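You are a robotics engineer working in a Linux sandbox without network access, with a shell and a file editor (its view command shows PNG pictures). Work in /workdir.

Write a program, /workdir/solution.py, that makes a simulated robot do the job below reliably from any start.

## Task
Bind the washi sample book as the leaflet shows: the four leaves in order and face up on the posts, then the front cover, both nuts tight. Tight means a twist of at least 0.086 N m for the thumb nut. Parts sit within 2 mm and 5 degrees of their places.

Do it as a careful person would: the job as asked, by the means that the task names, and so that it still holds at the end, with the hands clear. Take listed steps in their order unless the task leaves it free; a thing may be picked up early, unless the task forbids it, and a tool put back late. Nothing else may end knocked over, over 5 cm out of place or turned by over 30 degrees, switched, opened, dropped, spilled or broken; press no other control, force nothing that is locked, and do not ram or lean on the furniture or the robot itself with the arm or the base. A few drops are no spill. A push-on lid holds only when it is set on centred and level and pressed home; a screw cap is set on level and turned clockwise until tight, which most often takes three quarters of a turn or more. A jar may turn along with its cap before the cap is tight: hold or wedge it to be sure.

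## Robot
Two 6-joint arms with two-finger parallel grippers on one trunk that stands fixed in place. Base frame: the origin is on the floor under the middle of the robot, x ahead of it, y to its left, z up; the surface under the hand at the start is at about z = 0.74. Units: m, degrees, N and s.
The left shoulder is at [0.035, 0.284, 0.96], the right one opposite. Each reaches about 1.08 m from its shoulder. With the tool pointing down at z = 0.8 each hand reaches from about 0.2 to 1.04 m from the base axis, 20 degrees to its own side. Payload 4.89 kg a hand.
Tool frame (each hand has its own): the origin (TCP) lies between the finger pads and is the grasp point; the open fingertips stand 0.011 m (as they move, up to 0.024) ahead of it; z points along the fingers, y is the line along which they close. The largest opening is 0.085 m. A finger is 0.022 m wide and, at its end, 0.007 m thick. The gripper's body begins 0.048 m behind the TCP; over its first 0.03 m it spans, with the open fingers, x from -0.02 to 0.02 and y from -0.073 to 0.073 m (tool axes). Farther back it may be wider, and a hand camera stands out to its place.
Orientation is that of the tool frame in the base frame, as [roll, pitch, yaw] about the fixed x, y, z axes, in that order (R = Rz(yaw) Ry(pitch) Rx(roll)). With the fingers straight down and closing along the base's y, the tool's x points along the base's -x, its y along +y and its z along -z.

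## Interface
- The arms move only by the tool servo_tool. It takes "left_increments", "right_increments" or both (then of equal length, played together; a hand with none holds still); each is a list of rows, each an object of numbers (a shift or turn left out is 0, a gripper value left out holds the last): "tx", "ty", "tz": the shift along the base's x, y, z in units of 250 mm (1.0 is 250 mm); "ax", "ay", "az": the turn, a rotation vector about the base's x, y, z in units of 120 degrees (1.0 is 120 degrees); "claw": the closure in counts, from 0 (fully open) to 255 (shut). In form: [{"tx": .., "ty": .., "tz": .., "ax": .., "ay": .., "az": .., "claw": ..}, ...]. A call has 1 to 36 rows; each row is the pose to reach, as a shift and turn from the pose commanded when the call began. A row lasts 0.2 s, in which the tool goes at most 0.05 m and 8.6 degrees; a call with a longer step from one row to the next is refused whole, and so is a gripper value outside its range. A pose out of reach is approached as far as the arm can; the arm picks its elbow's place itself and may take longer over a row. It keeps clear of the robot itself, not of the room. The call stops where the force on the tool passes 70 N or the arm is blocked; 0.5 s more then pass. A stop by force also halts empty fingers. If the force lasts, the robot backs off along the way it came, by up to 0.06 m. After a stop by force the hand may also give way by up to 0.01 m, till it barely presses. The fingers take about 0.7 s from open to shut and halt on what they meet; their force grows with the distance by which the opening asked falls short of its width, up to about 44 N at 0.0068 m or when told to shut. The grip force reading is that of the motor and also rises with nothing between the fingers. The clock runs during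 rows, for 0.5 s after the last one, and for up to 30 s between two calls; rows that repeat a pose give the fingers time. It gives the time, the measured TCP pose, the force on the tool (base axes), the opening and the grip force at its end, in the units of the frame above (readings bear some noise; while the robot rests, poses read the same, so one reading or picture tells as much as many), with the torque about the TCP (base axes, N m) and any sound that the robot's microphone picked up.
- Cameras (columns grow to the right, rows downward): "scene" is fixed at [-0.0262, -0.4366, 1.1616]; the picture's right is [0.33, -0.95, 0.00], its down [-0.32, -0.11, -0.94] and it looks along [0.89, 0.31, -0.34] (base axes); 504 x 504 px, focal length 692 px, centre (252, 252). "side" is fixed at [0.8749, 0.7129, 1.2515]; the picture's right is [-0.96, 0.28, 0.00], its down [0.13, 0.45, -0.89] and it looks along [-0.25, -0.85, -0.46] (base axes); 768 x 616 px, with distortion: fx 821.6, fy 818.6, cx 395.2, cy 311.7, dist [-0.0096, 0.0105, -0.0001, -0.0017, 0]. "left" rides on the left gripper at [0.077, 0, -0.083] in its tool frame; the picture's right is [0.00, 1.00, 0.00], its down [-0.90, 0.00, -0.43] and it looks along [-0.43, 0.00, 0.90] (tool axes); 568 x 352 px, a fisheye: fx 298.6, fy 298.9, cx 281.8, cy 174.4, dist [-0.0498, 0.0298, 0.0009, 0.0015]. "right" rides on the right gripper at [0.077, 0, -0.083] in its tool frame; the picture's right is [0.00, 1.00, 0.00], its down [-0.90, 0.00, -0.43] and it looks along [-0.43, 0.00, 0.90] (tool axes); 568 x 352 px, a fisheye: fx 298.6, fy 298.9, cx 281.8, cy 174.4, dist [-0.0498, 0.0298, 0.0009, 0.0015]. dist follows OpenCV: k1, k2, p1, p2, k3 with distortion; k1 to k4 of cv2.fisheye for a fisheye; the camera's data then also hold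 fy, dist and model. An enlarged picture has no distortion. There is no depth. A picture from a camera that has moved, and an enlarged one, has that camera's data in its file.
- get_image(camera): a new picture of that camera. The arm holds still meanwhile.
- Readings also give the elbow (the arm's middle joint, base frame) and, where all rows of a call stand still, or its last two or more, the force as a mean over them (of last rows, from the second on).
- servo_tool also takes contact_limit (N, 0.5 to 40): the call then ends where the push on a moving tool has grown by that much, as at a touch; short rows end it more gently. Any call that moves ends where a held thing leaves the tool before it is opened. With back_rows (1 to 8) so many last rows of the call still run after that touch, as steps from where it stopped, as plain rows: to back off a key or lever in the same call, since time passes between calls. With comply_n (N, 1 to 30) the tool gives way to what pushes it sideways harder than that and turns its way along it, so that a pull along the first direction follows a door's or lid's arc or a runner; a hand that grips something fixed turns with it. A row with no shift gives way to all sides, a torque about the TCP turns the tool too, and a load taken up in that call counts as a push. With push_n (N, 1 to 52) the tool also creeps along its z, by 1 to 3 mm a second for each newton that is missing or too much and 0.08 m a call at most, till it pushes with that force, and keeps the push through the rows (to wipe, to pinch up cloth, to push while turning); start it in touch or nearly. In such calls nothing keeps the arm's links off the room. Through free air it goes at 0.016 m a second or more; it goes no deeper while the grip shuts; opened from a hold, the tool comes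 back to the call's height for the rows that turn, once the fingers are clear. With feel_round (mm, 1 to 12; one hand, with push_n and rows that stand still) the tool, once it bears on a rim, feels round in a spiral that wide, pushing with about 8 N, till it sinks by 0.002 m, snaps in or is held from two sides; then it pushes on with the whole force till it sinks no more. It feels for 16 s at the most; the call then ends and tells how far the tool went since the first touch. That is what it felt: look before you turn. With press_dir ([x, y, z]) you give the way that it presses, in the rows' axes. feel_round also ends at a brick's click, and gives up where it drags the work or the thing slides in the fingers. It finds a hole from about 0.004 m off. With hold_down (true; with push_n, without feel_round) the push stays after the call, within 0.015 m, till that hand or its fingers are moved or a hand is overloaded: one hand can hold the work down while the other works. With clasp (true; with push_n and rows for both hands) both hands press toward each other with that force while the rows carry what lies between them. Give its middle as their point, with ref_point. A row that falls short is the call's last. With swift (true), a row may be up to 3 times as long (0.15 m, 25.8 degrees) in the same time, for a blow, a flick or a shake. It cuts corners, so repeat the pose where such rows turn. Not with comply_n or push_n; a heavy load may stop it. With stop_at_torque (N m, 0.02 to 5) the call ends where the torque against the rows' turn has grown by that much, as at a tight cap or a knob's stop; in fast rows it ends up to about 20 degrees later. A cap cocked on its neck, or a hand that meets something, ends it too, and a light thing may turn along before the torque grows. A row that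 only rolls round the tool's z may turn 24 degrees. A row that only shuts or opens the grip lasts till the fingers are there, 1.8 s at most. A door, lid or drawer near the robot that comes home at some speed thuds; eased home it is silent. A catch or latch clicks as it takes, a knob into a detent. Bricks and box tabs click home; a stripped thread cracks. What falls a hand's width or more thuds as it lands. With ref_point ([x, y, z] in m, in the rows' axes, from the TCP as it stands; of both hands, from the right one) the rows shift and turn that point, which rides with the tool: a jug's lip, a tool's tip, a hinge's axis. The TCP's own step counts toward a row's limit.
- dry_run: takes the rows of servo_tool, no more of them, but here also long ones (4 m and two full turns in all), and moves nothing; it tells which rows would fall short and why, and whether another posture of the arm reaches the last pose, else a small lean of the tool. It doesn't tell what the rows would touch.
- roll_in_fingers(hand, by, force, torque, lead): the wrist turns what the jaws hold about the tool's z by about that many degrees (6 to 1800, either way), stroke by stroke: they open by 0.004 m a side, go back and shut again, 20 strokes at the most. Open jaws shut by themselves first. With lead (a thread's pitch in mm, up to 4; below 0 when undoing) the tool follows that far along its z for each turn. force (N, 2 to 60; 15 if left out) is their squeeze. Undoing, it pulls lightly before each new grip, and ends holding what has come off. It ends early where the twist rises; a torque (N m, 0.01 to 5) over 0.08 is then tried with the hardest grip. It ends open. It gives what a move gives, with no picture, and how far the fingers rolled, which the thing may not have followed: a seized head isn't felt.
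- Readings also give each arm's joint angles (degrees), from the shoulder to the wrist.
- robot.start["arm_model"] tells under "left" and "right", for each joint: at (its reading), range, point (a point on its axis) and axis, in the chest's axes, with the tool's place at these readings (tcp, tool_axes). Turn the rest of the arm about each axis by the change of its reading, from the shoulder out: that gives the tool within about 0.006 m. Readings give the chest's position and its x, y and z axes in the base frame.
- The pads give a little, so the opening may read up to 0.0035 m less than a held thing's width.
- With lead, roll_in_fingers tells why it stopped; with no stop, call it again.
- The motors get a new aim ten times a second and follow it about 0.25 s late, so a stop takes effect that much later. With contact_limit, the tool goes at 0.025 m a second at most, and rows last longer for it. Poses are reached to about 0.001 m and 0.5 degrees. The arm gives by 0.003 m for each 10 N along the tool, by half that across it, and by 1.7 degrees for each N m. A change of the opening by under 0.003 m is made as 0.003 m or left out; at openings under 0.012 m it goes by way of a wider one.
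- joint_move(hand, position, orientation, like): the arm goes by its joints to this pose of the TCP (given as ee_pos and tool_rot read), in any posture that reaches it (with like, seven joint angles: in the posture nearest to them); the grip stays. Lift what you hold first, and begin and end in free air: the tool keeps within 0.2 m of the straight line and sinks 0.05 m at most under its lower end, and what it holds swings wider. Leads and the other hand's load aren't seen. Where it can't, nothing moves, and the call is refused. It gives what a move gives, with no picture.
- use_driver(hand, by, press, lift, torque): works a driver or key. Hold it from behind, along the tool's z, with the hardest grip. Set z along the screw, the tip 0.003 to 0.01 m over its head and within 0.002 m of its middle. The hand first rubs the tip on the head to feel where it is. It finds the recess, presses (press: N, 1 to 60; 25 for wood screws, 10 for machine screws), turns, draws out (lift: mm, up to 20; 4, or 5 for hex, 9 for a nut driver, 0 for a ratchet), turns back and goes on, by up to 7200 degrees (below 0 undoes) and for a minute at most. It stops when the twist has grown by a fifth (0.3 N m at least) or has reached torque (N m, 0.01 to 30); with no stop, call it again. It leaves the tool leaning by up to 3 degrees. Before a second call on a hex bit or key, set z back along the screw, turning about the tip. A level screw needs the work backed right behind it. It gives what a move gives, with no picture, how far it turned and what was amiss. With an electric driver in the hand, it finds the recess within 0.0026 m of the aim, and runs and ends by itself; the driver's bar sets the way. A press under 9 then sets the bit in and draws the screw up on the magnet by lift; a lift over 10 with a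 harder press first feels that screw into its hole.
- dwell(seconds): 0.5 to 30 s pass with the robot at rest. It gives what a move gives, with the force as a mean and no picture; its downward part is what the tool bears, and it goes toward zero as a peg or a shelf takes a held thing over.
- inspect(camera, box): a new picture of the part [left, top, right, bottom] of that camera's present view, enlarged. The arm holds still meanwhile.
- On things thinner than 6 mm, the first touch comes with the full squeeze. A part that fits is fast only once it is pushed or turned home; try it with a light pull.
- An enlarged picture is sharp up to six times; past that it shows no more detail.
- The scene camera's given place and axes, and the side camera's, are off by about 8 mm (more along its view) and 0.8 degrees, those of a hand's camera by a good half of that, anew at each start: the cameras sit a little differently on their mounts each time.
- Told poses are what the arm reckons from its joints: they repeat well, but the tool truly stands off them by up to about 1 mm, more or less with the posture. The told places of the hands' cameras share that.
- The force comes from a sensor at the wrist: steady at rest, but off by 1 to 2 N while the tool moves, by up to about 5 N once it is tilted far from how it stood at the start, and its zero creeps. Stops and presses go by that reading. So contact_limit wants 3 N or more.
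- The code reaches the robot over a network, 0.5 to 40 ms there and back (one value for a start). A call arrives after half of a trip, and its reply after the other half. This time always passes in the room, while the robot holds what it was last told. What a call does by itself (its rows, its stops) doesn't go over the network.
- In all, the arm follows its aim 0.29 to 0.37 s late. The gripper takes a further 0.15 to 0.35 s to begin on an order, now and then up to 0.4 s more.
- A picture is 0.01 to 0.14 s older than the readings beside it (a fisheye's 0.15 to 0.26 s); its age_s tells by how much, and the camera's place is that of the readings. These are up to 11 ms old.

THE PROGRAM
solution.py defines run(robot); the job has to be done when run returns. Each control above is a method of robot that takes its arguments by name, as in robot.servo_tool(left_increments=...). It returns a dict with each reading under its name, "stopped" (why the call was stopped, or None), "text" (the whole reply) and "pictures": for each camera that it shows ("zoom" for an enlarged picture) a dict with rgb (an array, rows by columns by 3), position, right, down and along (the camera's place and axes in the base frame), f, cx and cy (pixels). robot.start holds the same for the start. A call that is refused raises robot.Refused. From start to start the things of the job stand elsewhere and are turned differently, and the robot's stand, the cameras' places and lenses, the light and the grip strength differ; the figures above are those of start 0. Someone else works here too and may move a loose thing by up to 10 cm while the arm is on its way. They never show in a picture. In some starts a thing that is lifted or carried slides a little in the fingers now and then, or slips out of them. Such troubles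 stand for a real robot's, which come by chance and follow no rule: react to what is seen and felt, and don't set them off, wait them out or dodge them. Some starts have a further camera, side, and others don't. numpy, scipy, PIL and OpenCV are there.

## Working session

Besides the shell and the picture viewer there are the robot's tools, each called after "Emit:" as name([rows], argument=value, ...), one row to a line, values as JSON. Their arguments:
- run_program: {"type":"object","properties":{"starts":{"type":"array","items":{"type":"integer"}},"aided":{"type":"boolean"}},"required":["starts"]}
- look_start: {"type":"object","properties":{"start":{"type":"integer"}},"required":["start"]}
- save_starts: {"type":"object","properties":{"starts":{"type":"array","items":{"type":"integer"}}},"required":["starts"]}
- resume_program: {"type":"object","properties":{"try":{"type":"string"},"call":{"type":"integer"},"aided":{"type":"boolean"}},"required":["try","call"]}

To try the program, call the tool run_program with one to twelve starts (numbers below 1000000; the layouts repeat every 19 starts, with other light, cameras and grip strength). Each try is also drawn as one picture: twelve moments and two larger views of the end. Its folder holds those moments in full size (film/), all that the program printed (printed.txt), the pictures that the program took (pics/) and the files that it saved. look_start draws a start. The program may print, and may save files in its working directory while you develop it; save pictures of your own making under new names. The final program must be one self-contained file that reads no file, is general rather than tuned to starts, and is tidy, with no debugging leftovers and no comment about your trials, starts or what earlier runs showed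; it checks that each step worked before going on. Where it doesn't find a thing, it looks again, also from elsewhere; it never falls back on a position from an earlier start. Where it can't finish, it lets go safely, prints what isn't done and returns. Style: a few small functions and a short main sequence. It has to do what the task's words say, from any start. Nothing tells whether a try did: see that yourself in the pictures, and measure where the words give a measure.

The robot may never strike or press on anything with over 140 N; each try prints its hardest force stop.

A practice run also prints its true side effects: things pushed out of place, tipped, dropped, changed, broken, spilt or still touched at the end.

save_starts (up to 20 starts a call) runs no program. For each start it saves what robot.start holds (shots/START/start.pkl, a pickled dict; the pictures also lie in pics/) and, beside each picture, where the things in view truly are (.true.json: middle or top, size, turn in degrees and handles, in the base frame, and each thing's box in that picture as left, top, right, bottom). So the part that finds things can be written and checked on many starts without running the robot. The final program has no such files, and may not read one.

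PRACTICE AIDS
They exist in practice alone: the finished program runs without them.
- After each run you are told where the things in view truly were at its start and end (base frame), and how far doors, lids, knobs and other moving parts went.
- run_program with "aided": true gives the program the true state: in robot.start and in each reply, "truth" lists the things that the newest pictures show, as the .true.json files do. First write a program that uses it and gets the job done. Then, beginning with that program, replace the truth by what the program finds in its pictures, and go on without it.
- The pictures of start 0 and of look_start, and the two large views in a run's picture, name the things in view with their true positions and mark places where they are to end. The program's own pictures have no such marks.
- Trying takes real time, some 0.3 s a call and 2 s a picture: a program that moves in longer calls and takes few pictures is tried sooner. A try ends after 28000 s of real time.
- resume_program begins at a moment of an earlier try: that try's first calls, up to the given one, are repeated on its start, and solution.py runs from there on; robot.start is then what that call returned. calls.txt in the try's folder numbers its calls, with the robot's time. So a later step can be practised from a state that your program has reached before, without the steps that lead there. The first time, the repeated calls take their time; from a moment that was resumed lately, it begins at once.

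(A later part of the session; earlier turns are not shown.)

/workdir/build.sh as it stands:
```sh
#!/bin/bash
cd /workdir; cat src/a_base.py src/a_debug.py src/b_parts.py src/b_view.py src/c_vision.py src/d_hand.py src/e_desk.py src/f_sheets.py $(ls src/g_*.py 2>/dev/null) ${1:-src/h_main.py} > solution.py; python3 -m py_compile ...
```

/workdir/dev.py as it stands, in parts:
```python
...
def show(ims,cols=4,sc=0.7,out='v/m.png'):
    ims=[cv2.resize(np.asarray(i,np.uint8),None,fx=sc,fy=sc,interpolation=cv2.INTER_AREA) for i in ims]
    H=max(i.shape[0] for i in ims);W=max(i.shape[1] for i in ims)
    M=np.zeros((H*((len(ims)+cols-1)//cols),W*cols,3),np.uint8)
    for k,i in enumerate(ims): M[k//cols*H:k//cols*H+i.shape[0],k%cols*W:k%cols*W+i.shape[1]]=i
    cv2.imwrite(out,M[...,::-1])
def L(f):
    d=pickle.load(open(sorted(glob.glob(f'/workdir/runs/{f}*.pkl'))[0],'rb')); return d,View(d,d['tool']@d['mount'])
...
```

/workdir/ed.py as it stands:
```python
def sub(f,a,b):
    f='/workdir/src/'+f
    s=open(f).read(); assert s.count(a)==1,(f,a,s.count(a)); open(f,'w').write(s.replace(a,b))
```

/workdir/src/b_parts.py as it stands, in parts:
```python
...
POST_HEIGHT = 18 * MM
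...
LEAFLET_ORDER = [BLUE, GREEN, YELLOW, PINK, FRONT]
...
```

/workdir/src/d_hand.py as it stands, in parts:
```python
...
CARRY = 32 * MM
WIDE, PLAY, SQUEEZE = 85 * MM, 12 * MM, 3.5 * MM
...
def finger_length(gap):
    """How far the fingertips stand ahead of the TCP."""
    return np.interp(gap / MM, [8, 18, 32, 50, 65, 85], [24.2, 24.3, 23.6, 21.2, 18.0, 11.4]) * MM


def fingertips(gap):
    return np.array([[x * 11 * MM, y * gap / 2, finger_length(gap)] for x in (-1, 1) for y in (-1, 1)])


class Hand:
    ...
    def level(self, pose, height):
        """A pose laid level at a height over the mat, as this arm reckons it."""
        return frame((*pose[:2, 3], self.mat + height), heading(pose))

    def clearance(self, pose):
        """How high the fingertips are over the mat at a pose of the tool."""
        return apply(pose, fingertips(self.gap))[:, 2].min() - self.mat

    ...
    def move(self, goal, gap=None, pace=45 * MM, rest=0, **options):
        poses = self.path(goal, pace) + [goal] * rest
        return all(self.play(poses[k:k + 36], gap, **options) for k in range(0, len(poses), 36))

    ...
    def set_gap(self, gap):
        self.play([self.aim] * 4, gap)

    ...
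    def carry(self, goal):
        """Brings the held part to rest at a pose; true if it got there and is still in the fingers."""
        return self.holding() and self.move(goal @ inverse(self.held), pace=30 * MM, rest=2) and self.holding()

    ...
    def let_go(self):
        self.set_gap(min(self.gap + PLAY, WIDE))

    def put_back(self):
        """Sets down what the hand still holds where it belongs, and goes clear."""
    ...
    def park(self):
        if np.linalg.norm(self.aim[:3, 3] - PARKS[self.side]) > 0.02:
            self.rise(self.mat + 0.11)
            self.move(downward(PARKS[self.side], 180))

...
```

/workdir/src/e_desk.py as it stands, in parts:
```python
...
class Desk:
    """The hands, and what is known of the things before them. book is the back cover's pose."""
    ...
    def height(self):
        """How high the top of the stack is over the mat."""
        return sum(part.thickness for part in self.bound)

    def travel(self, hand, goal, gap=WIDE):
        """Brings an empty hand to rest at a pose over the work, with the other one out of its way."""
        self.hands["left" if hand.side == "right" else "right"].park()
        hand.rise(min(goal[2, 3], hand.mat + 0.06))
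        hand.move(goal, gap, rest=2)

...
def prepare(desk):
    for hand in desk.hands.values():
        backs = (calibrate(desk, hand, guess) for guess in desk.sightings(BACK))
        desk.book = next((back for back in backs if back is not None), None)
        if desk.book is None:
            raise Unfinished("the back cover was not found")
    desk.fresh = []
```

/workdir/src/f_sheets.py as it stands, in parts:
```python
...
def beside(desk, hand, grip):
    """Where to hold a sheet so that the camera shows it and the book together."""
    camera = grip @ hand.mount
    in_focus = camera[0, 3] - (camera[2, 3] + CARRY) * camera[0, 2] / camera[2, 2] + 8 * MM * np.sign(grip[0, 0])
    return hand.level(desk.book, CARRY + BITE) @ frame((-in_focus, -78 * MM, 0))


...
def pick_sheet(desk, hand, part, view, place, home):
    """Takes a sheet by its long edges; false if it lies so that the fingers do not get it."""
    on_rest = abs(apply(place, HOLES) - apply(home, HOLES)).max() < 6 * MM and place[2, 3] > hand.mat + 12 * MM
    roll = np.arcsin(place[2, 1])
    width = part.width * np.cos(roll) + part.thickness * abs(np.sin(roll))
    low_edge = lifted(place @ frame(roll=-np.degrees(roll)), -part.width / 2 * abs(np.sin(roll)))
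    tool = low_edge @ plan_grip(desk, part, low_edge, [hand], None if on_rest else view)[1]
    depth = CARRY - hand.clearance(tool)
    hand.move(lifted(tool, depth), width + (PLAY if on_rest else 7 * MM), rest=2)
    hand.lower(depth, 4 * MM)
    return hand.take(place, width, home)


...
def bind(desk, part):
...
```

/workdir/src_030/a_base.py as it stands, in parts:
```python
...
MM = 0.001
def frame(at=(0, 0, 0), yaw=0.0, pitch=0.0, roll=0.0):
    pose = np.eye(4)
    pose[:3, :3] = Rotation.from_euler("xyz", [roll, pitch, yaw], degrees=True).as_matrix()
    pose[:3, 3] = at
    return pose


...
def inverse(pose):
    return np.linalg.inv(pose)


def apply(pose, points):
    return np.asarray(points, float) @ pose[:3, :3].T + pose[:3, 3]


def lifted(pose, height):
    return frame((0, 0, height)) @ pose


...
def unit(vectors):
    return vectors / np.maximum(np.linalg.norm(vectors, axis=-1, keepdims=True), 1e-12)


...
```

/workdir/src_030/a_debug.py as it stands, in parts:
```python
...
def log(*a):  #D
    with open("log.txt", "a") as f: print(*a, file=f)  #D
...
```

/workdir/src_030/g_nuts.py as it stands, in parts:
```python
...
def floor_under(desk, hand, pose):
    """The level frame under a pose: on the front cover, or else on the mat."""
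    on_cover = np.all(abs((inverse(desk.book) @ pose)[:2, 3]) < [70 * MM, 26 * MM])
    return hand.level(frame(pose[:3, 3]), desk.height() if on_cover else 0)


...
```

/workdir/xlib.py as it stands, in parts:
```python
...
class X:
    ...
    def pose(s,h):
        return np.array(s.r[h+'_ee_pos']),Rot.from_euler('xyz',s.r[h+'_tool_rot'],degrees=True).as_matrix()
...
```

```bash
cd /workdir && cat dev.py fl.py st.sh sl.sh; ls runs | tail -15; ls runs/032_start33 | head -80; cat slippy.py | head -60
```

```text
import pickle,time,glob,os,sys
for f in ('a_base','b_parts','b_view','c_vision'): exec(open(f'/workdir/src/{f}.py').read())
np.set_printoptions(precision=2,suppress=True,linewidth=200)
PARTS={'back':BACK,'blue':BLUE,'green':GREEN,'yellow':YELLOW,'pink':PINK,'front':FRONT,'thumb':NUT}
def load(s,n,run='005',seat=np.eye(4)):
    d=pickle.load(open(f'/workdir/runs/{run}_start{s}/{n}.pkl','rb')); return d,View(d,seat)
def tpose(t):
    k=t['name'].split()[0]
    z={'back':.751}.get(k,t['foot_top_z'][1])
    return frame([*t['centre'][:2],z],t['yaw'])@frame((0,0.004*(k not in('front','thumb')),0))
def overlay(v,P,pose,img=None,col=(255,0,0)):
    img=np.ascontiguousarray(v.picture['rgb']).copy() if img is None else img
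    for p in v.project(apply(pose,P.points)):
        if np.all(abs(p)<5000): cv2.circle(img,tuple(np.round(p*16).astype(int).tolist()),14,col,-1,cv2.LINE_AA,4)
    return img
def show(ims,cols=4,sc=0.7,out='v/m.png'):
    ims=[cv2.resize(np.asarray(i,np.uint8),None,fx=sc,fy=sc,interpolation=cv2.INTER_AREA) for i in ims]
    H=max(i.shape[0] for i in ims);W=max(i.shape[1] for i in ims)
    M=np.zeros((H*((len(ims)+cols-1)//cols),W*cols,3),np.uint8)
    for k,i in enumerate(ims): M[k//cols*H:k//cols*H+i.shape[0],k%cols*W:k%cols*W+i.shape[1]]=i
    cv2.imwrite(out,M[...,::-1])
def L(f):
    d=pickle.load(open(sorted(glob.glob(f'/workdir/runs/{f}*.pkl'))[0],'rb')); return d,View(d,d['tool']@d['mount'])
def fmt(p): return "None" if p is None else "(%.1f %.1f %.1f yaw %.2f tilt %.2f)" % (*(p[:3, 3] / MM), heading(p), tilt(p))
def crop(v,tip,found=None,half=7*MM,step=0.06*MM,r=1.5*MM):
    i=np.clip(v.plan(frame(tip),half,step),0,255).astype(np.uint8)
    if found is not None:
        c=(found-tip)[:2]/step+len(i)//2
        cv2.circle(i,tuple(np.round(c*16).astype(int).tolist()),int(r/step*16),(255,0,0),1,cv2.LINE_AA,4)
    return i
import cv2,numpy as np,glob,sys
ims=[]
for d in sys.argv[1:]:
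    fs=sorted(glob.glob(f'/workdir/runs/{d}/film/*.png'))
    a,b=cv2.imread(fs[0]),cv2.imread([f for f in fs if cv2.imread(f).shape==cv2.imread(fs[0]).shape][-1])
    i=cv2.resize(cv2.addWeighted(a,.5,b,.5,0),(480,480),interpolation=cv2.INTER_AREA)
    cv2.putText(i,d,(5,20),0,0.6,(0,255,255),2); ims.append(i)
while len(ims)%4: ims.append(ims[0]*0)
cv2.imwrite('/workdir/v/m.png',np.vstack([np.hstack(ims[k:k+4]) for k in range(0,len(ims),4)]))
#!/bin/bash
# one-line-per-event summary
for d in "$@"; do echo "== $d"; python3 - $d <<'P'
import sys,re
L=open(f'/workdir/runs/{sys.argv[1]}/log.txt').read().split('\n')
o=[]
for l in L:
    if l.startswith('calib'): o.append('cal%s(%s)'%(l[6],l.split('[')[-1].split()[1] if l.split('[')[-1].split() else ''))
    elif l.startswith('plan'): w=l.split(); o.append('| %s %s%s/%s@%s'%(w[1],w[3][0],w[4],w[5],w[6]))
    elif l.startswith('held') and '->' in l:
        a,b=[[float(x) for x in re.findall(r'-?\d+\.\d+',p)] for p in l.split('->')]
        if abs(a[4]-b[4])>1.5 or max(abs(a[i]-b[i]) for i in range(3))>1.5: o.append('slide(%.0f,%.0f,%.0fdeg)'%(b[0]-a[0],b[2]-a[2],b[4]-a[4]))
    elif l.startswith('held'):
        a=[float(x) for x in re.findall(r'-?\d+\.\d+',l)]; o.append('h(%.1f,%.1f,%.1f,%.0f)'%(a[0],a[1],a[2],a[4]))
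    elif l.startswith('lowered'): o.append('low'+l.split()[1])
    elif l.startswith('gripped nut') and abs(float(l.split()[2]))<=1.8: o.append('| nut')
    elif l.startswith('set sunk'): o.append('sunk'+l.split()[2])
    elif l.startswith('  turned'): w=l.split(); o.append('.' if w[2]=='False' and int(w[1])>290 else w[1]+w[2][0])
    elif l.startswith('nut over') and l.endswith('proofs 2'): o.append('seat'+l.split()[3])
    elif 'held thing left' in l: o.append('SLIP@'+l.split()[2])
    elif 'SHORT' in l: o.append('SHORT@'+l.split()[2])
    elif 'STOP' in l and 'as much as was asked' not in l and 'torque grew' not in l: o.append('STOP@'+l.split()[2])
    elif l.startswith('TIP'): o.append('TIP'+l.split()[8][:2])
    elif l.startswith('RECOVER'): o.append('R')
    elif l.startswith('PUSH'): o.append('PUSH'+''.join(l.split()[1:]))
    elif l.startswith('gripped') and abs(float(l.split()[2]))>1.8: o.append('MISS')
    elif l.startswith('!'): o.append(l)
print(' '.join(o).replace('. .','..').replace('. .','..'))
P
done
#!/bin/bash
# short log
grep -v '^spot\|  posts\|  pressed\|  pic' runs/$1/log.txt | sed 's/stopped in row/row/; s/the force on the tool changed.*off \[/touch off [/; s/ tilt 0.00//g; s/ hand)//' | cut -c1-${2:-170}
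031_start37
031_start38
031_start39
032_start29
032_start33
032_start38
032_start40
032_start41
032_start42
032_start43
032_start44
032_start45
032_start46
032_start47
032_start48
calls.txt
film
film.png
log.txt
p001_survey.pkl
p002_calibrate.pkl
p003_calibrate.pkl
p004_calibrate.pkl
p005_calibrate.pkl
p006_calibrate.pkl
p007_calibrate.pkl
p008_survey.pkl
p009_find_sheet.pkl
p010_check_book.pkl
p011_survey.pkl
p012_find_sheet.pkl
p013_thread_sheet.pkl
p014_see_bound.pkl
p015_find_sheet.pkl
p016_thread_sheet.pkl
p017_see_bound.pkl
p018_find_sheet.pkl
p019_thread_sheet.pkl
p020_see_bound.pkl
p021_find_sheet.pkl
p022_thread_sheet.pkl
p023_check_book.pkl
p024_survey.pkl
p025_find_sheet.pkl
p026_check_book.pkl
p027_survey.pkl
p028_find_sheet.pkl
p029_check_book.pkl
p030_survey.pkl
p031_find_sheet.pkl
p032_thread_sheet.pkl
p033_check_book.pkl
p034_survey.pkl
p035_find_sheet.pkl
p036_check_book.pkl
p037_survey.pkl
p038_survey.pkl
p039_find_sheet.pkl
p040_thread_sheet.pkl
p041_check_book.pkl
p042_survey.pkl
p043_find_sheet.pkl
p044_check_book.pkl
p045_survey.pkl
p046_find_sheet.pkl
p047_thread_sheet.pkl
p048_check_book.pkl
p049_survey.pkl
p050_survey.pkl
p051_find_sheet.pkl
p052_check_book.pkl
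p053_survey.pkl
p054_find_sheet.pkl
p055_check_book.pkl
p056_survey.pkl
p057_find_sheet.pkl
p058_thread_sheet.pkl
p059_check_book.pkl
p060_survey.pkl
p061_find_sheet.pkl
p062_check_book.pkl
p063_survey.pkl
pics
printed.txt
solution.py
class Slippy:
    """Practice only: opens the fingers at a random moment of a carry."""
    def __init__(self, robot, chance, names, span=70):
        self.robot, self.chance, self.names, self.span = robot, chance, names, span
        self.rng = np.random.default_rng(int(abs(robot.start["left_ee_pos"][0]) * 1e4) + SEED)
        self.left, self.claw = None, {}
    def __getattr__(self, name): return getattr(self.robot, name)
    def servo_tool(self, **kw):
        key = next(k for k in kw if k.endswith("_increments")); rows = kw[key]
        stack, f = [], sys._getframe()
        while f: stack.append(f.f_code.co_name); f = f.f_back
        if "claw" in rows[0]:
            self.claw[key] = rows[0]["claw"]; self.left = None
            if "take" in stack and any(n in stack for n in self.names) and self.rng.random() < self.chance: self.left = int(self.rng.integers(6, self.span))
        elif self.left is not None and "put_back" not in stack:
            if self.left < len(rows) and "contact_limit" not in kw:
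                k = self.left; self.left = None
                rows = [dict(r) for r in rows[:k + 3]]; rows[k]["claw"] = max(self.claw[key] - 40, 0)
                self.robot.servo_tool(**{key: rows})
                reply = dict(self.robot.servo_tool(**{key: [dict(claw=self.claw[key])] * 3}))
                reply["stopped"] = "DROP the held thing left the tool"
                return reply
            self.left = max(self.left - len(rows), 0) if "contact_limit" not in kw else None
        return self.robot.servo_tool(**kw)
```

```bash
cd /workdir && grep -v "^  measure\|^   aim" runs/032_start33/log.txt | cut -c1-200 | sed -n 45,140p
```

```text
on stack? (-0.2 -0.3 -0.1 yaw 0.11 tilt 0.00)
spot green leaf [('(645.8 -172.5 758.5 yaw -135.00 tilt 0.00)', 0.84), ('(953.3 130.8 758.5 yaw -135.00 tilt 0.00)', 0.52), ('(579.9 -107.6 758.5 yaw 50.00 tilt 0.00)', 0.5)]
preplan green leaf left 180 0 -13 1.03 [0 0 0 0 0]
  pic 15 find_sheet left 122.5 land [-0.65 -0.46  0.1 ]
on stack? (-47.3 -249.4 9.2 yaw -130.18 tilt 0.00)
preplan green leaf left 180 0 -13 1.03 [0 0 0 0 0]
gripped sheet 0.0 F [0.5, -0.3, 0.5] T [0.04, 0.06, 0.0] gap 0.0500 grip 16.4
  pic 16 thread_sheet left 135.3 land [-0.17 -0.49  0.07]
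  post [0.15 0.45 0.  ] margin 2.01
  post [0.1  0.15 0.  ] margin 1.78
  book (723.3 70.9 750.4 yaw -7.71 tilt 0.00) -> (723.4 70.9 750.7 yaw -7.69 tilt 0.00)
held (-12.4 0.0 16.2 yaw -179.71 tilt 0.14) -> (-12.7 0.0 17.9 yaw 179.95 tilt 2.10)
lowered 12.6 F [0.0, 0.0, -0.1] T [0.0, 0.01, 0.0] gap 0.0500 grip 17.3
  pic 17 see_bound left 146.7 land [-0.74  0.13 -0.01]
on stack? (-0.3 0.2 -0.3 yaw 0.40 tilt 0.00)
spot yellow leaf [('(953.3 130.8 758.5 yaw -135.00 tilt 0.00)', 0.87), ('(718.2 68.9 758.5 yaw -5.00 tilt 0.00)', 0.67), ('(579.9 -107.6 758.5 yaw -130.00 tilt 0.00)', 0.6), ('(829.9 252.0 758.5 yaw -
preplan yellow leaf left 180 12 13 1.43 [0 0 0 0 0]
  pic 18 find_sheet left 153.5 land [-0.14 -0.41 -0.02]
on stack? (217.6 88.9 7.3 yaw -129.27 tilt 0.00)
preplan yellow leaf left 180 12 13 1.42 [0 0 0 0 0]
gripped sheet 0.0 F [0.0, -0.5, 0.6] T [0.06, 0.02, 0.01] gap 0.0500 grip 17.3
  pic 19 thread_sheet left 166.8 land [-0.03 -0.62 -0.28]
  post [0.55 0.15 0.  ] margin 2.10
  post [ 0.35 -0.5   0.  ] margin 2.09
  book (723.4 70.9 750.7 yaw -7.69 tilt 0.00) -> (723.4 71.0 750.7 yaw -7.68 tilt 0.00)
held (13.8 -0.0 21.3 yaw -179.86 tilt 12.00) -> (13.6 0.0 21.4 yaw 179.96 tilt 11.77)
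lowered 10.8 F [0.2, 0.1, 0.1] T [0.0, 0.01, 0.01] gap 0.0500 grip 17.6
  pic 20 see_bound left 180.4 land [-0.66 -0.75  0.64]
on stack? (-0.5 0.1 0.3 yaw 0.46 tilt 0.00)
spot pink leaf [('(832.0 249.1 758.5 yaw -145.00 tilt 0.00)', 0.71), ('(953.3 130.8 758.5 yaw -135.00 tilt 0.00)', 0.68), ('(580.0 -106.8 758.5 yaw 45.00 tilt 0.00)', 0.64), ('(718.2 68.9 758.5 yaw -5
preplan pink leaf left 180 0 0 0.92 [0 0 0 0 0 0]
  pic 21 find_sheet left 187.3 land [-0.34 -0.16  0.1 ]
on stack? (74.7 198.1 5.3 yaw -124.23 tilt 0.00)
preplan pink leaf left 180 0 0 0.89 [0 0 0 0 0 0]
gripped sheet 0.0 F [0.1, -0.3, 0.3] T [0.06, 0.02, 0.02] gap 0.0500 grip 17.6
  pic 22 thread_sheet left 200.8 land [-0.44 -0.25  0.1 ]
  post [ 0.45 -0.3   0.  ] margin 2.15
  post [ 0.1  -0.85  0.  ] margin 1.91
  book (723.4 71.0 750.7 yaw -7.68 tilt 0.00) -> (723.1 70.8 750.9 yaw -7.64 tilt 0.00)
held (0.8 -0.3 16.9 yaw -179.79 tilt 0.00) -> (0.8 -0.0 16.8 yaw 179.90 tilt 0.35)
   STOP left 203.3 stopped in row 8 (left hand): the held thing left the tool; the commanded pose is now the measured one off [-0.55  0.13  0.46] F [0.1, 0.2, 0.0] T [-0.02, 0.03, 0.01] gap 0.0467 gri
RECOVER
  pic 23 check_book left 208.1 land [ 0.28  0.31 -0.2 ]
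  pic 24 survey right 216.3 land [ 0.1  0.4 -0.5]
mat (703.0 67.2 747.7 yaw 45.00 tilt 0.00)
spot yellow leaf [('(582.1 -104.7 758.7 yaw -135.00 tilt 0.00)', 0.59), ('(719.7 76.2 758.7 yaw 10.00 tilt 0.00)', 0.49)]
spot pink leaf [('(720.2 77.7 758.7 yaw 5.00 tilt 0.00)', 0.64), ('(582.1 -104.7 758.7 yaw 45.00 tilt 0.00)', 0.64)]
preplan pink leaf left 180 0 0 0.86 [0 0 0 0 0 0]
  pic 25 find_sheet left 225.2 land [-0.28  0.09 -0.  ]
on stack? (0.3 -3.2 6.8 yaw 0.82 tilt 15.53)
plan pink leaf left 180 18 0 2.67 [0.27 0.25 0.25 0.58 0.94 0.95]
gripped sheet 1.3 F [0.1, 1.0, 2.6] T [-0.03, 0.06, 0.0] gap 0.0500 grip 20.6
RECOVER
   STOP left 245.0 stopped in row 12 (left hand): the force on the tool changed by as much as was asked; the commanded pose now l off [ 0.39 -0.02 14.26] F [-0.1, 0.2, 0.8] T [-0.02, -0.06, -0.02] gap
  pic 26 check_book left 255.5 land [ 0.08  0.21 -0.  ]
  pic 27 survey left 261.4 land [-0.1  0.3 -0.3]
mat (703.0 67.2 747.5 yaw 45.00 tilt 0.00)
spot yellow leaf [('(824.7 258.8 758.5 yaw -130.00 tilt 0.00)', 0.63), ('(721.2 68.6 758.5 yaw -5.00 tilt 0.00)', 0.58)]
spot pink leaf [('(824.7 258.8 758.5 yaw -130.00 tilt 0.00)', 0.82), ('(590.0 -296.2 758.5 yaw 140.00 tilt 0.00)', 0.51)]
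preplan pink leaf left 180 0 0 0.88 [0 0 0 0 0 0]
  pic 28 find_sheet left 267.3 land [ 0.12  0.38 -0.4 ]
on stack? (74.5 199.2 7.3 yaw -124.15 tilt 0.00)
preplan pink leaf left 180 0 0 0.89 [0 0 0 0 0 0]
gripped sheet -2.8 F [0.1, 0.5, 1.1] T [0.0, 0.04, 0.0] gap 0.0472 grip 0.7
PUSH [ 0. 25.  0.] -0.2
RECOVER
  pic 29 check_book left 291.6 land [ 0.28  0.01 -0.5 ]
  pic 30 survey right 300.7 land [-0.1  1.6  0.2]
mat (703.0 67.2 747.7 yaw 45.00 tilt 0.00)
spot yellow leaf [('(581.8 -105.3 758.7 yaw -130.00 tilt 0.00)', 0.59), ('(817.6 279.3 758.7 yaw -135.00 tilt 0.00)', 0.53)]
spot pink leaf [('(809.8 283.1 758.7 yaw -130.00 tilt 0.00)', 0.7), ('(582.1 -104.7 758.7 yaw 45.00 tilt 0.00)', 0.64)]
preplan pink leaf left 180 0 0 0.89 [0 0 0 0 0 0]
  pic 31 find_sheet left 311.4 land [ 0.52  0.13 -0.5 ]
on stack? (48.3 212.8 7.5 yaw -124.19 tilt 0.00)
plan pink leaf left 180 18 0 3.29 [0.38 0.38 0.41 0.45 0.41 0.38]
gripped sheet 0.0 F [0.2, -1.9, 5.8] T [-0.17, -0.11, -0.03] gap 0.0500 grip 17.7
  pic 32 thread_sheet left 325.0 land [ 0.21  0.29 -0.16]
RECOVER
   STOP left 334.6 stopped in row 15 (left hand): the force on the tool changed by as much as was asked; the commanded pose now l off [-0.24  0.26  2.71] F [-0.4, -0.3, 1.2] T [-0.02, -0.03, -0.01] ga
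  pic 33 check_book left 344.8 land [-0.12  0.41  0.1 ]
  pic 34 survey left 349.9 land [0.3 0.  0.1]
mat (703.0 67.2 747.5 yaw 45.00 tilt 0.00)
spot yellow leaf [('(578.0 -109.9 758.5 yaw -130.00 tilt 0.00)', 0.59), ('(721.0 65.6 758.5 yaw -5.00 tilt 0.00)', 0.57), ('(805.9 278.5 758.5 yaw 50.00 tilt 0.00)', 0.55)]
spot pink leaf [('(577.9 -108.9 758.5 yaw 45.00 tilt 0.00)', 0.65), ('(828.9 259.2 758.5 yaw -130.00 tilt 0.00)', 0.63), ('(808.2 276.5 758.5 yaw 50.00 tilt 0.00)', 0.51)]
preplan pink leaf left 180 0 0 0.88 [0 0 0 0 0 0]
  pic 35 find_sheet left 356.4 land [0.09 0.11 0.1 ]
on stack? (75.9 198.0 7.4 yaw -123.14 tilt 0.00)
preplan pink leaf left 180 0 0 0.88 [0 0 0 0 0 0]
   STOP left 362.6 stopped in row 4 (left hand): the held thing left the tool; the commanded pose is now the measured one off [ 0.69 -0.09  3.15] F [0.8, -0.1, 1.7] T [0.02, 0.04, -0.01] gap 0.0467 gr
gripped sheet -3.3 F [0.8, -0.1, 1.7] T [0.02, 0.04, -0.01] gap 0.0467 grip 0.6
PUSH [  0. -30.   0.] 0.4
RECOVER
  pic 36 check_book left 380.5 land [ 0.68  0.11 -0.4 ]
  pic 37 survey right 389.3 land [0.5 1.4 0.1]
mat (703.0 67.2 747.7 yaw 45.00 tilt 0.00)
spot yellow leaf [('(579.9 -107.6 758.7 yaw -130.00 tilt 0.00)', 0.59), ('(718.0 65.9 758.7 yaw -5.00 tilt 0.00)', 0.58)]
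```

```bash
cd /workdir && cat > t14.py <<'E'
from dev import *
ims=[]
for n in ('p023','p025','p026','p028','p031','p032'):
    d,v=L('032_start33/'+n); ims.append(d['rgb'])
show(ims,3,0.65)
E
python3 t14.py; awk '$0 ~ /./' runs/032_start33/calls.txt | sed -n 1,3p | cut -c1-200; grep -n "" runs/032_start33/calls.txt | awk -F'[ :]+' '1' | sed -n 92,125p | cut -c1-150
```

```text
1 2.8 s servo_tool
2 5.7 s servo_tool
3 5.7 s get_image
92:92 204.2 s servo_tool
93:93 208.1 s servo_tool
94:94 208.2 s inspect
95:95 210.1 s servo_tool
96:96 213.6 s servo_tool
97:97 216.3 s servo_tool
98:98 216.3 s get_image
99:99 221.3 s servo_tool
100:100 225.2 s servo_tool
101:101 225.2 s inspect
102:102 228.8 s servo_tool
103:103 231.3 s servo_tool
104:104 233.2 s servo_tool
105:105 235.1 s servo_tool
106:106 236.8 s servo_tool
107:107 242.1 s servo_tool
108:108 245.0 s servo_tool
109:109 246.9 s servo_tool
110:110 247.8 s servo_tool
111:111 255.5 s servo_tool
112:112 255.5 s inspect
113:113 261.4 s servo_tool
114:114 261.5 s get_image
115:115 267.3 s servo_tool
116:116 267.4 s inspect
117:117 269.2 s servo_tool
118:118 271.4 s servo_tool
119:119 273.2 s servo_tool
120:120 275.1 s servo_tool
121:121 276.1 s servo_tool
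122:122 282.2 s servo_tool
123:123 284.9 s servo_tool
124:124 288.0 s servo_tool
125:125 288.9 s servo_tool
```

View /workdir/v/m.png

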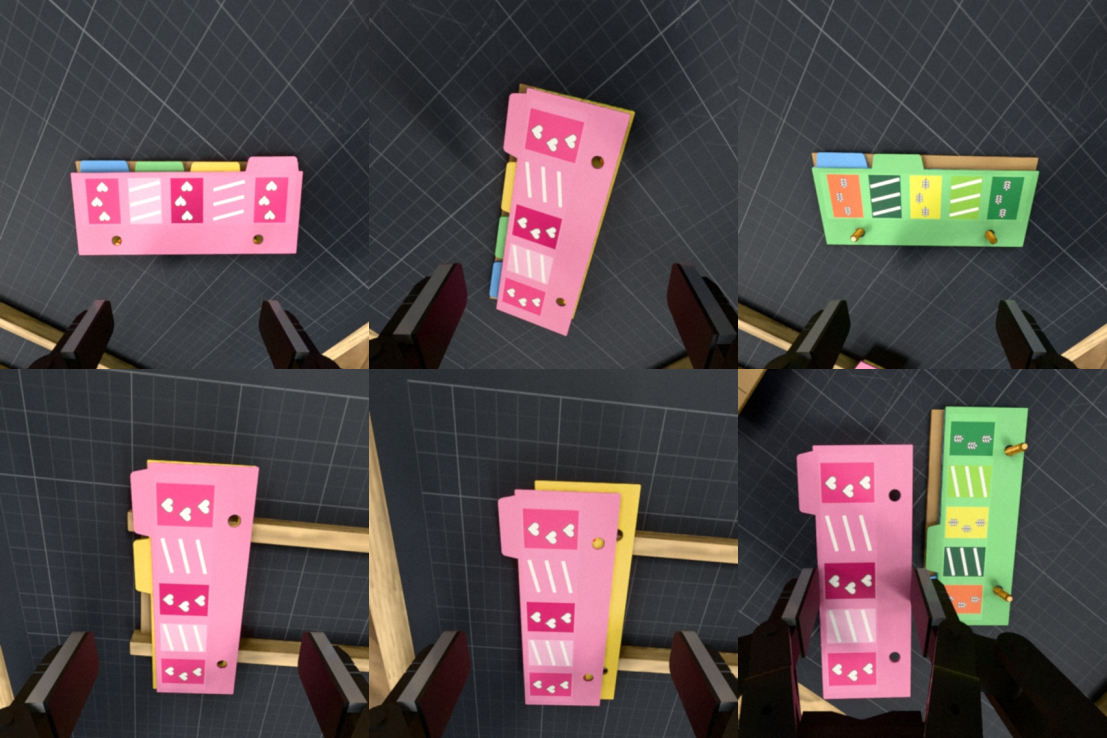

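```bash
cd /workdir && cat e2.py; echo ------; cat e6.py; echo -----; cat xr.py; cat ed.py
```

```text
SEED=0
exec(open('/workdir/slippy.py').read())
ATTEMPTS=12
def run(robot):
    desk = Desk(Slippy(robot,0.6,['pick_sheet'],55))
    try:
        prepare(desk)
        for part in LEAFLET_ORDER:
            bind(desk, part)
        print("done")
    except (Unfinished, robot.Refused) as trouble:
        print("Not finished:", trouble); log('! ',trouble)
    for hand in desk.hands.values():
        hand.put_back()
        hand.park()
------
SEED=5
exec(open('/workdir/slippy.py').read())
exec(open('/workdir/xr.py').read())
def run(robot):
    desk=resumed(Slippy(robot,0.8,['pick_nut'],48),RUN,bound=5)
    check_book(desk,desk.book)
    try:
        for hole in HOLES: fasten(desk,hole)
        print('done')
    except (Unfinished, robot.Refused) as trouble:
        print("Not finished:", trouble); log('! ',trouble)
    for hand in desk.hands.values():
        hand.put_back(); hand.park()
RUN='024_start2'
-----
def resumed(robot, run, book=None, bound=0):
    import glob
    for s in ('left','right'):
        robot.start.setdefault("pictures",{})[s]=robot.get_image(camera=s)["pictures"][s]
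    desk=Desk(robot)
    for f in sorted(glob.glob(f'/workdir/runs/{run}/p*.pkl')):
        if 'calibrate' in f: continue
        d=pickle.load(open(f,'rb')); h=desk.hands[d['side']]; h.mount,h.mat=d['mount'],d['mat']
    import re
    txt=open(f'/workdir/runs/{run}/log.txt').read()
    for s,h in desk.hands.items():
        m=re.search(r'calib %s \[(.*?)\] \[(.*?)\] \((\S+) (\S+) (\S+) yaw (\S+)'%s,txt)
        first=pickle.load(open([f for f in sorted(glob.glob(f'/workdir/runs/{run}/p*calibrate.pkl')) if pickle.load(open(f,'rb'))['side']==s][0],'rb'))
        h.mount=first['mount']@screw(np.r_[np.array(m[1].split(),float)*MM,np.radians(np.array(m[2].split(),float))]); h.mat=float(m[5])*MM-3*MM
        desk.book=frame(np.array([m[3],m[4],m[5]],float)*MM,float(m[6]))
    if book is not None: desk.book=book
    desk.bound=[BACK,*LEAFLET_ORDER[:bound]]
    return desk
def st(h,tag): log(tag,h.reply['time'],fmt(h.pose),sense(h))
def sub(f,a,b):
    f='/workdir/src/'+f
    s=open(f).read(); assert s.count(a)==1,(f,a,s.count(a)); open(f,'w').write(s.replace(a,b))
```

```bash
cd /workdir && cp -r src src_032 && python3 - <<'E'
from ed import sub
sub('e_desk.py','''    def travel(self, hand, goal, gap=WIDE):''','''    def over_stack(self, pose, margin=0.0):
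        return np.all(abs((inverse(self.book) @ pose)[:2, 3]) < np.add([70 * MM, 26 * MM], margin))

    def travel(self, hand, goal, gap=WIDE):''')
sub('g_nuts.py','''    on_cover = np.all(abs((inverse(desk.book) @ pose)[:2, 3]) < [70 * MM, 26 * MM])
    return hand.level(frame(pose[:3, 3]), desk.height() if on_cover else 0)''','''    return hand.level(frame(pose[:3, 3]), desk.height() if desk.over_stack(pose) else 0)''')
sub('f_sheets.py','''    """Takes a sheet by its long edges; false if it lies so that the fingers do not get it."""''','''    """Takes a sheet by its long edges; false if it lies so that the fingers do not get it.
    Over the book they stay above the bound sheets, which would otherwise come off with it."""''')
sub('f_sheets.py','''    depth = CARRY - hand.clearance(tool)
    hand.move(lifted(tool, depth), width''','''    lowest_tip = min(apply(tool, fingertips(width)), key=lambda tip: tip[2])
    if desk.over_stack(tool @ frame((0, 0, finger_length(width))), [15 * MM, 0]):
        tool = lifted(tool, max(hand.mat + desk.height() + 0.6 * MM - lowest_tip[2], 0))
        log("  over stack")  #D
    depth = CARRY - hand.clearance(tool)
    hand.move(lifted(tool, depth), width''')
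E
cat > e7.py <<'E'
_thread=thread_sheet
DONE=set()
def thread_sheet(desk,hand,part):
    if part in DONE: return _thread(desk,hand,part)
    DONE.add(part)
    rng=np.random.default_rng(int(abs(desk.book[0,3])*1e3)*7+len(DONE))
    off=rng.normal(size=2); off=unit(off)*rng.uniform(2.5,6)*MM
    hand.carry(beside(desk,hand,inverse(hand.held)))
    hand.carry(lifted(desk.book, POST_HEIGHT + part.thickness + 10 * MM))
    hand.carry(desk.book@frame((*off,POST_HEIGHT+part.thickness+rng.uniform(2,8)*MM),rng.normal()*1.0))
    log('! drop',np.round(off/MM))
    hand.let_go(); hand.set_gap(hand.gap)
    return False
def run(robot):
    desk = Desk(robot)
    try:
        prepare(desk)
        for part in LEAFLET_ORDER:
            bind(desk, part)
        print("done")
    except (Unfinished, robot.Refused) as trouble:
        print("Not finished:", trouble); log('! ',trouble)
    for hand in desk.hands.values():
        hand.put_back()
        hand.park()
E
./build.sh e7.py
```

```text
1189 solution.py
```

Emit:
run_program(starts=[14,3,7,10])

```text
start 14: the program ran to its end; ended at 649 s after 286 calls; force stops 0; side effects: none; picture: runs/033_start14/film.png
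truly, at the start (base frame, m): back cover middle [0.723, 0.067, 0.758], turned -8.0 degrees; blue sample leaf middle [0.885, 0.197, 0.763], turned -133.0 degrees; green sample leaf middle [0.641, -0.167, 0.763], turned -138.0 degrees; yellow sample leaf middle [0.948, 0.134, 0.763], turned -137.0 degrees; pink sample leaf middle [0.821, 0.261, 0.763], turned -132.0 degrees; front cover middle [0.58, -0.106, 0.763], turned -133.0 degrees; thumb nut middle [0.564, -0.008, 0.753], turned 49.0 degrees; thumb nut middle [0.522, -0.035, 0.753], turned -150.0 degrees; short leaf rest middle [0.612, -0.138, 0.755], turned -135.0 degrees; sample book leaflet middle [0.952, -0.148, 0.873], turned -123.0 degrees; black work mat middle [0.707, 0.071, 0.744], turned -135.0 degrees
truly, at the end (base frame, m): back cover middle [0.722, 0.063, 0.758], turned -7.0 degrees; blue sample leaf middle [0.722, 0.064, 0.752], turned -8.0 degrees; green sample leaf middle [0.722, 0.063, 0.754], turned -7.0 degrees; yellow sample leaf middle [0.723, 0.062, 0.756], turned -7.0 degrees; pink sample leaf middle [0.721, 0.063, 0.758], turned -7.0 degrees; front cover middle [0.722, 0.067, 0.761], turned -7.0 degrees; thumb nut middle [0.564, -0.008, 0.753], turned 49.0 degrees; thumb nut middle [0.522, -0.035, 0.753], turned -150.0 degrees; short leaf rest middle [0.616, -0.143, 0.755], turned -135.0 degrees
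done

start 3: the program ran to its end; ended at 738 s after 340 calls; force stops 0; side effects: none; picture: runs/033_start3/film.png
truly, at the start (base frame, m): back cover middle [0.763, -0.043, 0.758], turned 167.0 degrees; blue sample leaf middle [0.885, 0.056, 0.763], turned -133.0 degrees; green sample leaf middle [0.641, -0.308, 0.763], turned -138.0 degrees; yellow sample leaf middle [0.948, -0.008, 0.763], turned -137.0 degrees; pink sample leaf middle [0.821, 0.119, 0.763], turned -132.0 degrees; front cover middle [0.58, -0.248, 0.763], turned -133.0 degrees; thumb nut middle [0.526, -0.17, 0.753], turned -83.0 degrees; thumb nut middle [0.499, -0.221, 0.753], turned 133.0 degrees; short leaf rest middle [0.612, -0.279, 0.755], turned -135.0 degrees; black work mat middle [0.707, -0.071, 0.744], turned -135.0 degrees; long leaf rest middle [0.887, 0.053, 0.755], turned -135.0 degrees; sample book leaflet middle [0.916, -0.318, 0.873], turned -139.0 degrees
truly, at the end (base frame, m): back cover middle [0.764, -0.043, 0.758], turned 168.0 degrees; blue sample leaf middle [0.764, -0.044, 0.752], turned 168.0 degrees; green sample leaf middle [0.765, -0.044, 0.754], turned 168.0 degrees; yellow sample leaf middle [0.765, -0.044, 0.756], turned 168.0 degrees; pink sample leaf middle [0.765, -0.043, 0.758], turned 167.0 degrees; front cover middle [0.763, -0.047, 0.76], turned 168.0 degrees; thumb nut middle [0.526, -0.17, 0.753], turned -83.0 degrees; thumb nut middle [0.499, -0.221, 0.753], turned 133.0 degrees; short leaf rest middle [0.612, -0.279, 0.755], turned -135.0 degrees
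done

start 7: the program ran to its end; ended at 606 s after 287 calls; force stops 0; side effects: none; picture: runs/033_start7/film.png
truly, at the start (base frame, m): back cover middle [0.711, 0.125, 0.758], turned 145.0 degrees; blue sample leaf middle [0.849, 0.232, 0.763], turned -133.0 degrees; green sample leaf middle [0.605, -0.132, 0.763], turned -138.0 degrees; yellow sample leaf middle [0.913, 0.169, 0.763], turned -137.0 degrees; pink sample leaf middle [0.786, 0.296, 0.763], turned -132.0 degrees; front cover middle [0.544, -0.071, 0.763], turned -133.0 degrees; thumb nut middle [0.513, 0.025, 0.753], turned -135.0 degrees; thumb nut middle [0.45, -0.028, 0.753], turned 45.0 degrees; short leaf rest middle [0.576, -0.103, 0.755], turned -135.0 degrees; sample book leaflet middle [0.829, -0.174, 0.873], turned -139.0 degrees; black work mat middle [0.672, 0.106, 0.744], turned -135.0 degrees; long leaf rest middle [0.852, 0.23, 0.755], turned -135.0 degrees
truly, at the end (base frame, m): back cover middle [0.711, 0.124, 0.758], turned 145.0 degrees; blue sample leaf middle [0.711, 0.124, 0.752], turned 146.0 degrees; green sample leaf middle [0.711, 0.125, 0.754], turned 145.0 degrees; yellow sample leaf middle [0.711, 0.125, 0.756], turned 145.0 degrees; pink sample leaf middle [0.71, 0.125, 0.758], turned 145.0 degrees; front cover middle [0.709, 0.121, 0.76], turned 145.0 degrees; thumb nut middle [0.513, 0.025, 0.753], turned -135.0 degrees; thumb nut middle [0.45, -0.028, 0.753], turned 45.0 degrees; short leaf rest middle [0.576, -0.103, 0.755], turned -135.0 degrees
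done

start 10: the program ran to its end; ended at 692 s after 308 calls; force stops 0; side effects: none; picture: runs/033_start10/film.png
truly, at the start (base frame, m): back cover middle [0.678, 0.005, 0.758], turned 7.0 degrees; blue sample leaf middle [0.819, 0.149, 0.763], turned -133.0 degrees; green sample leaf middle [0.578, -0.217, 0.763], turned -138.0 degrees; yellow sample leaf middle [0.884, 0.086, 0.763], turned -137.0 degrees; pink sample leaf middle [0.755, 0.212, 0.763], turned -132.0 degrees; front cover middle [0.517, -0.157, 0.763], turned -133.0 degrees; thumb nut middle [0.484, -0.061, 0.753], turned -135.0 degrees; thumb nut middle [0.439, -0.108, 0.753], turned -135.0 degrees; long leaf rest middle [0.822, 0.146, 0.755], turned -135.0 degrees; sample book leaflet middle [0.761, -0.279, 0.873], turned -136.0 degrees; black work mat middle [0.643, 0.021, 0.744], turned -135.0 degrees; short leaf rest middle [0.549, -0.188, 0.755], turned -135.0 degrees
truly, at the end (base frame, m): back cover middle [0.678, 0.005, 0.758], turned 6.0 degrees; blue sample leaf middle [0.679, 0.006, 0.752], turned 6.0 degrees; green sample leaf middle [0.679, 0.005, 0.754], turned 6.0 degrees; yellow sample leaf middle [0.678, 0.005, 0.756], turned 7.0 degrees; pink sample leaf middle [0.679, 0.005, 0.758], turned 6.0 degrees; front cover middle [0.678, 0.009, 0.761], turned 6.0 degrees; thumb nut middle [0.484, -0.061, 0.753], turned -135.0 degrees; thumb nut middle [0.439, -0.108, 0.753], turned -135.0 degrees; short leaf rest middle [0.554, -0.194, 0.755], turned -135.0 degrees; sample book leaflet middle [0.761, -0.279, 0.873], turned -136.0 degrees
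done
```

```bash
cd /workdir && ./st.sh 033_start14 033_start3 033_start7 033_start10; grep -h "on stack? (-\?[0-9]\.\|over stack" runs/033_start*/log.txt | grep -v "tilt 0.00" | head -60
```

```text
== 033_start14
call(0.35) calr(0.18) ! drop [-0. -4.] R | blue l180/18@0 low17.4 ! drop [6. 2.] R | green l180/18@-13 R low12.7 ! drop [-0. -6.] R | yellow l180/18@13 MISS PUSH[0.25.0.]0.2 R | yellow l180/18@13 low4.9 ! drop [ 4. -1.] R | pink l180/18@0 SLIP@423.9 MISS PUSH[0.25.0.]-0.1 R | pink l180/18@-13 R low7.6 ! drop [ 3. -3.] R | front l180/18@0 R low7.3
== 033_start3
call(0.21) calr(0.16) ! drop [-2. -2.] R | blue l0/-18@-13 R SHORT@121.4 SHORT@129.9 | blue l0/0@-13 low0.8 low13.7 ! drop [0. 3.] R | green l0/-18@-13 SLIP@257.9 MISS PUSH[0.25.0.]-0.2 R | green l0/-18@-13 R SHORT@304.9 SHORT@313.4 | green r0/0@-13 low9.1 ! drop [0. 4.] R | yellow l0/-18@52 R SHORT@443.1 SHORT@451.9 | yellow r0/0@52 low10.2 ! drop [3. 0.] R | pink l0/-18@13 R slide(0,-0,0deg) low2.0 ! drop [-2. -4.] R | front l0/-18@0 R low9.0
== 033_start7
call(0.13) calr(0.14) ! drop [3. 4.] R | blue l0/18@0 R SHORT@112.3 | blue l0/0@0 low13.3 ! drop [-4. -1.] R | green l0/18@-13 SLIP@206.6 MISS PUSH[0.25.0.]0.2 R | green l0/18@-13 MISS PUSH[0.25.0.]-0.3 R | green l0/18@-13 low15.4 ! drop [-2.  2.] R ! drop [3. 3.] R | pink l0/18@13 R SLIP@401.5 | pink l0/18@13 R low8.5 ! drop [-0. -5.] R | front l0/18@0 R SLIP@556.1 | front l0/18@0 low2.7
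== 033_start10
call(0.27) calr(0.22) ! drop [5. 3.] R | blue r180/18@0 R low13.8 ! drop [ 3. -1.] R | green r180/18@-13 R low12.2 ! drop [ 4. -3.] R | yellow r180/18@13 SLIP@349.1 MISS PUSH[0.25.0.]-0.1 R | yellow r180/18@13 low12.3 ! drop [ 2. -4.] R | pink r180/18@0 R SLIP@485.2 | pink l180/0@52 MISS PUSH[-70.0.0.]-0.4 R | pink l180/0@26 low8.5 ! drop [-3.  4.] R | front r180/18@39 R low2.4
on stack? (4.8 -0.5 12.3 yaw 2.43 tilt 22.16)
  over stack
on stack? (2.9 -0.9 10.8 yaw 0.03 tilt 21.49)
  over stack
on stack? (2.7 -3.5 8.3 yaw -0.02 tilt 18.16)
  over stack
  over stack
on stack? (0.7 -4.3 7.1 yaw -1.13 tilt 15.31)
  over stack
on stack? (-3.1 3.6 7.3 yaw -1.94 tilt 14.77)
  over stack
  over stack
on stack? (5.3 0.7 10.8 yaw 3.01 tilt 20.53)
  over stack
on stack? (-0.4 -6.4 7.3 yaw 0.39 tilt 17.22)
  over stack
  over stack
on stack? (3.4 -1.8 7.5 yaw 0.06 tilt 16.33)
  over stack
on stack? (6.0 -11.0 5.9 yaw -3.60 tilt 13.32)
  over stack
on stack? (3.9 -3.6 5.1 yaw 0.67 tilt 13.57)
  over stack
on stack? (-0.7 -2.3 12.5 yaw 0.63 tilt 20.47)
  over stack
on stack? (1.1 -0.9 9.2 yaw 1.18 tilt 19.45)
  over stack
on stack? (1.4 -4.5 8.4 yaw 5.29 tilt 15.47)
  over stack
on stack? (-0.1 2.8 8.7 yaw -0.79 tilt 13.91)
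  over stack
on stack? (3.1 -5.2 6.7 yaw -0.83 tilt 15.01)
  over stack
on stack? (-1.8 -7.6 4.6 yaw 0.29 tilt 12.33)
  over stack
on stack? (1.7 2.6 12.1 yaw 0.83 tilt 20.81)
  over stack
on stack? (-4.2 -1.7 10.3 yaw 0.55 tilt 19.47)
  over stack
on stack? (-4.1 -8.6 8.6 yaw 0.28 tilt 18.53)
  over stack
  over stack
on stack? (2.9 -0.6 7.6 yaw -1.40 tilt 16.51)
  over stack
on stack? (5.0 -0.5 8.1 yaw -2.21 tilt 15.59)
  over stack
on stack? (-0.4 -4.7 4.5 yaw -0.41 tilt 13.11)
  over stack
on stack? (5.4 72.0 -5.6 yaw 21.16 tilt 6.40)
```

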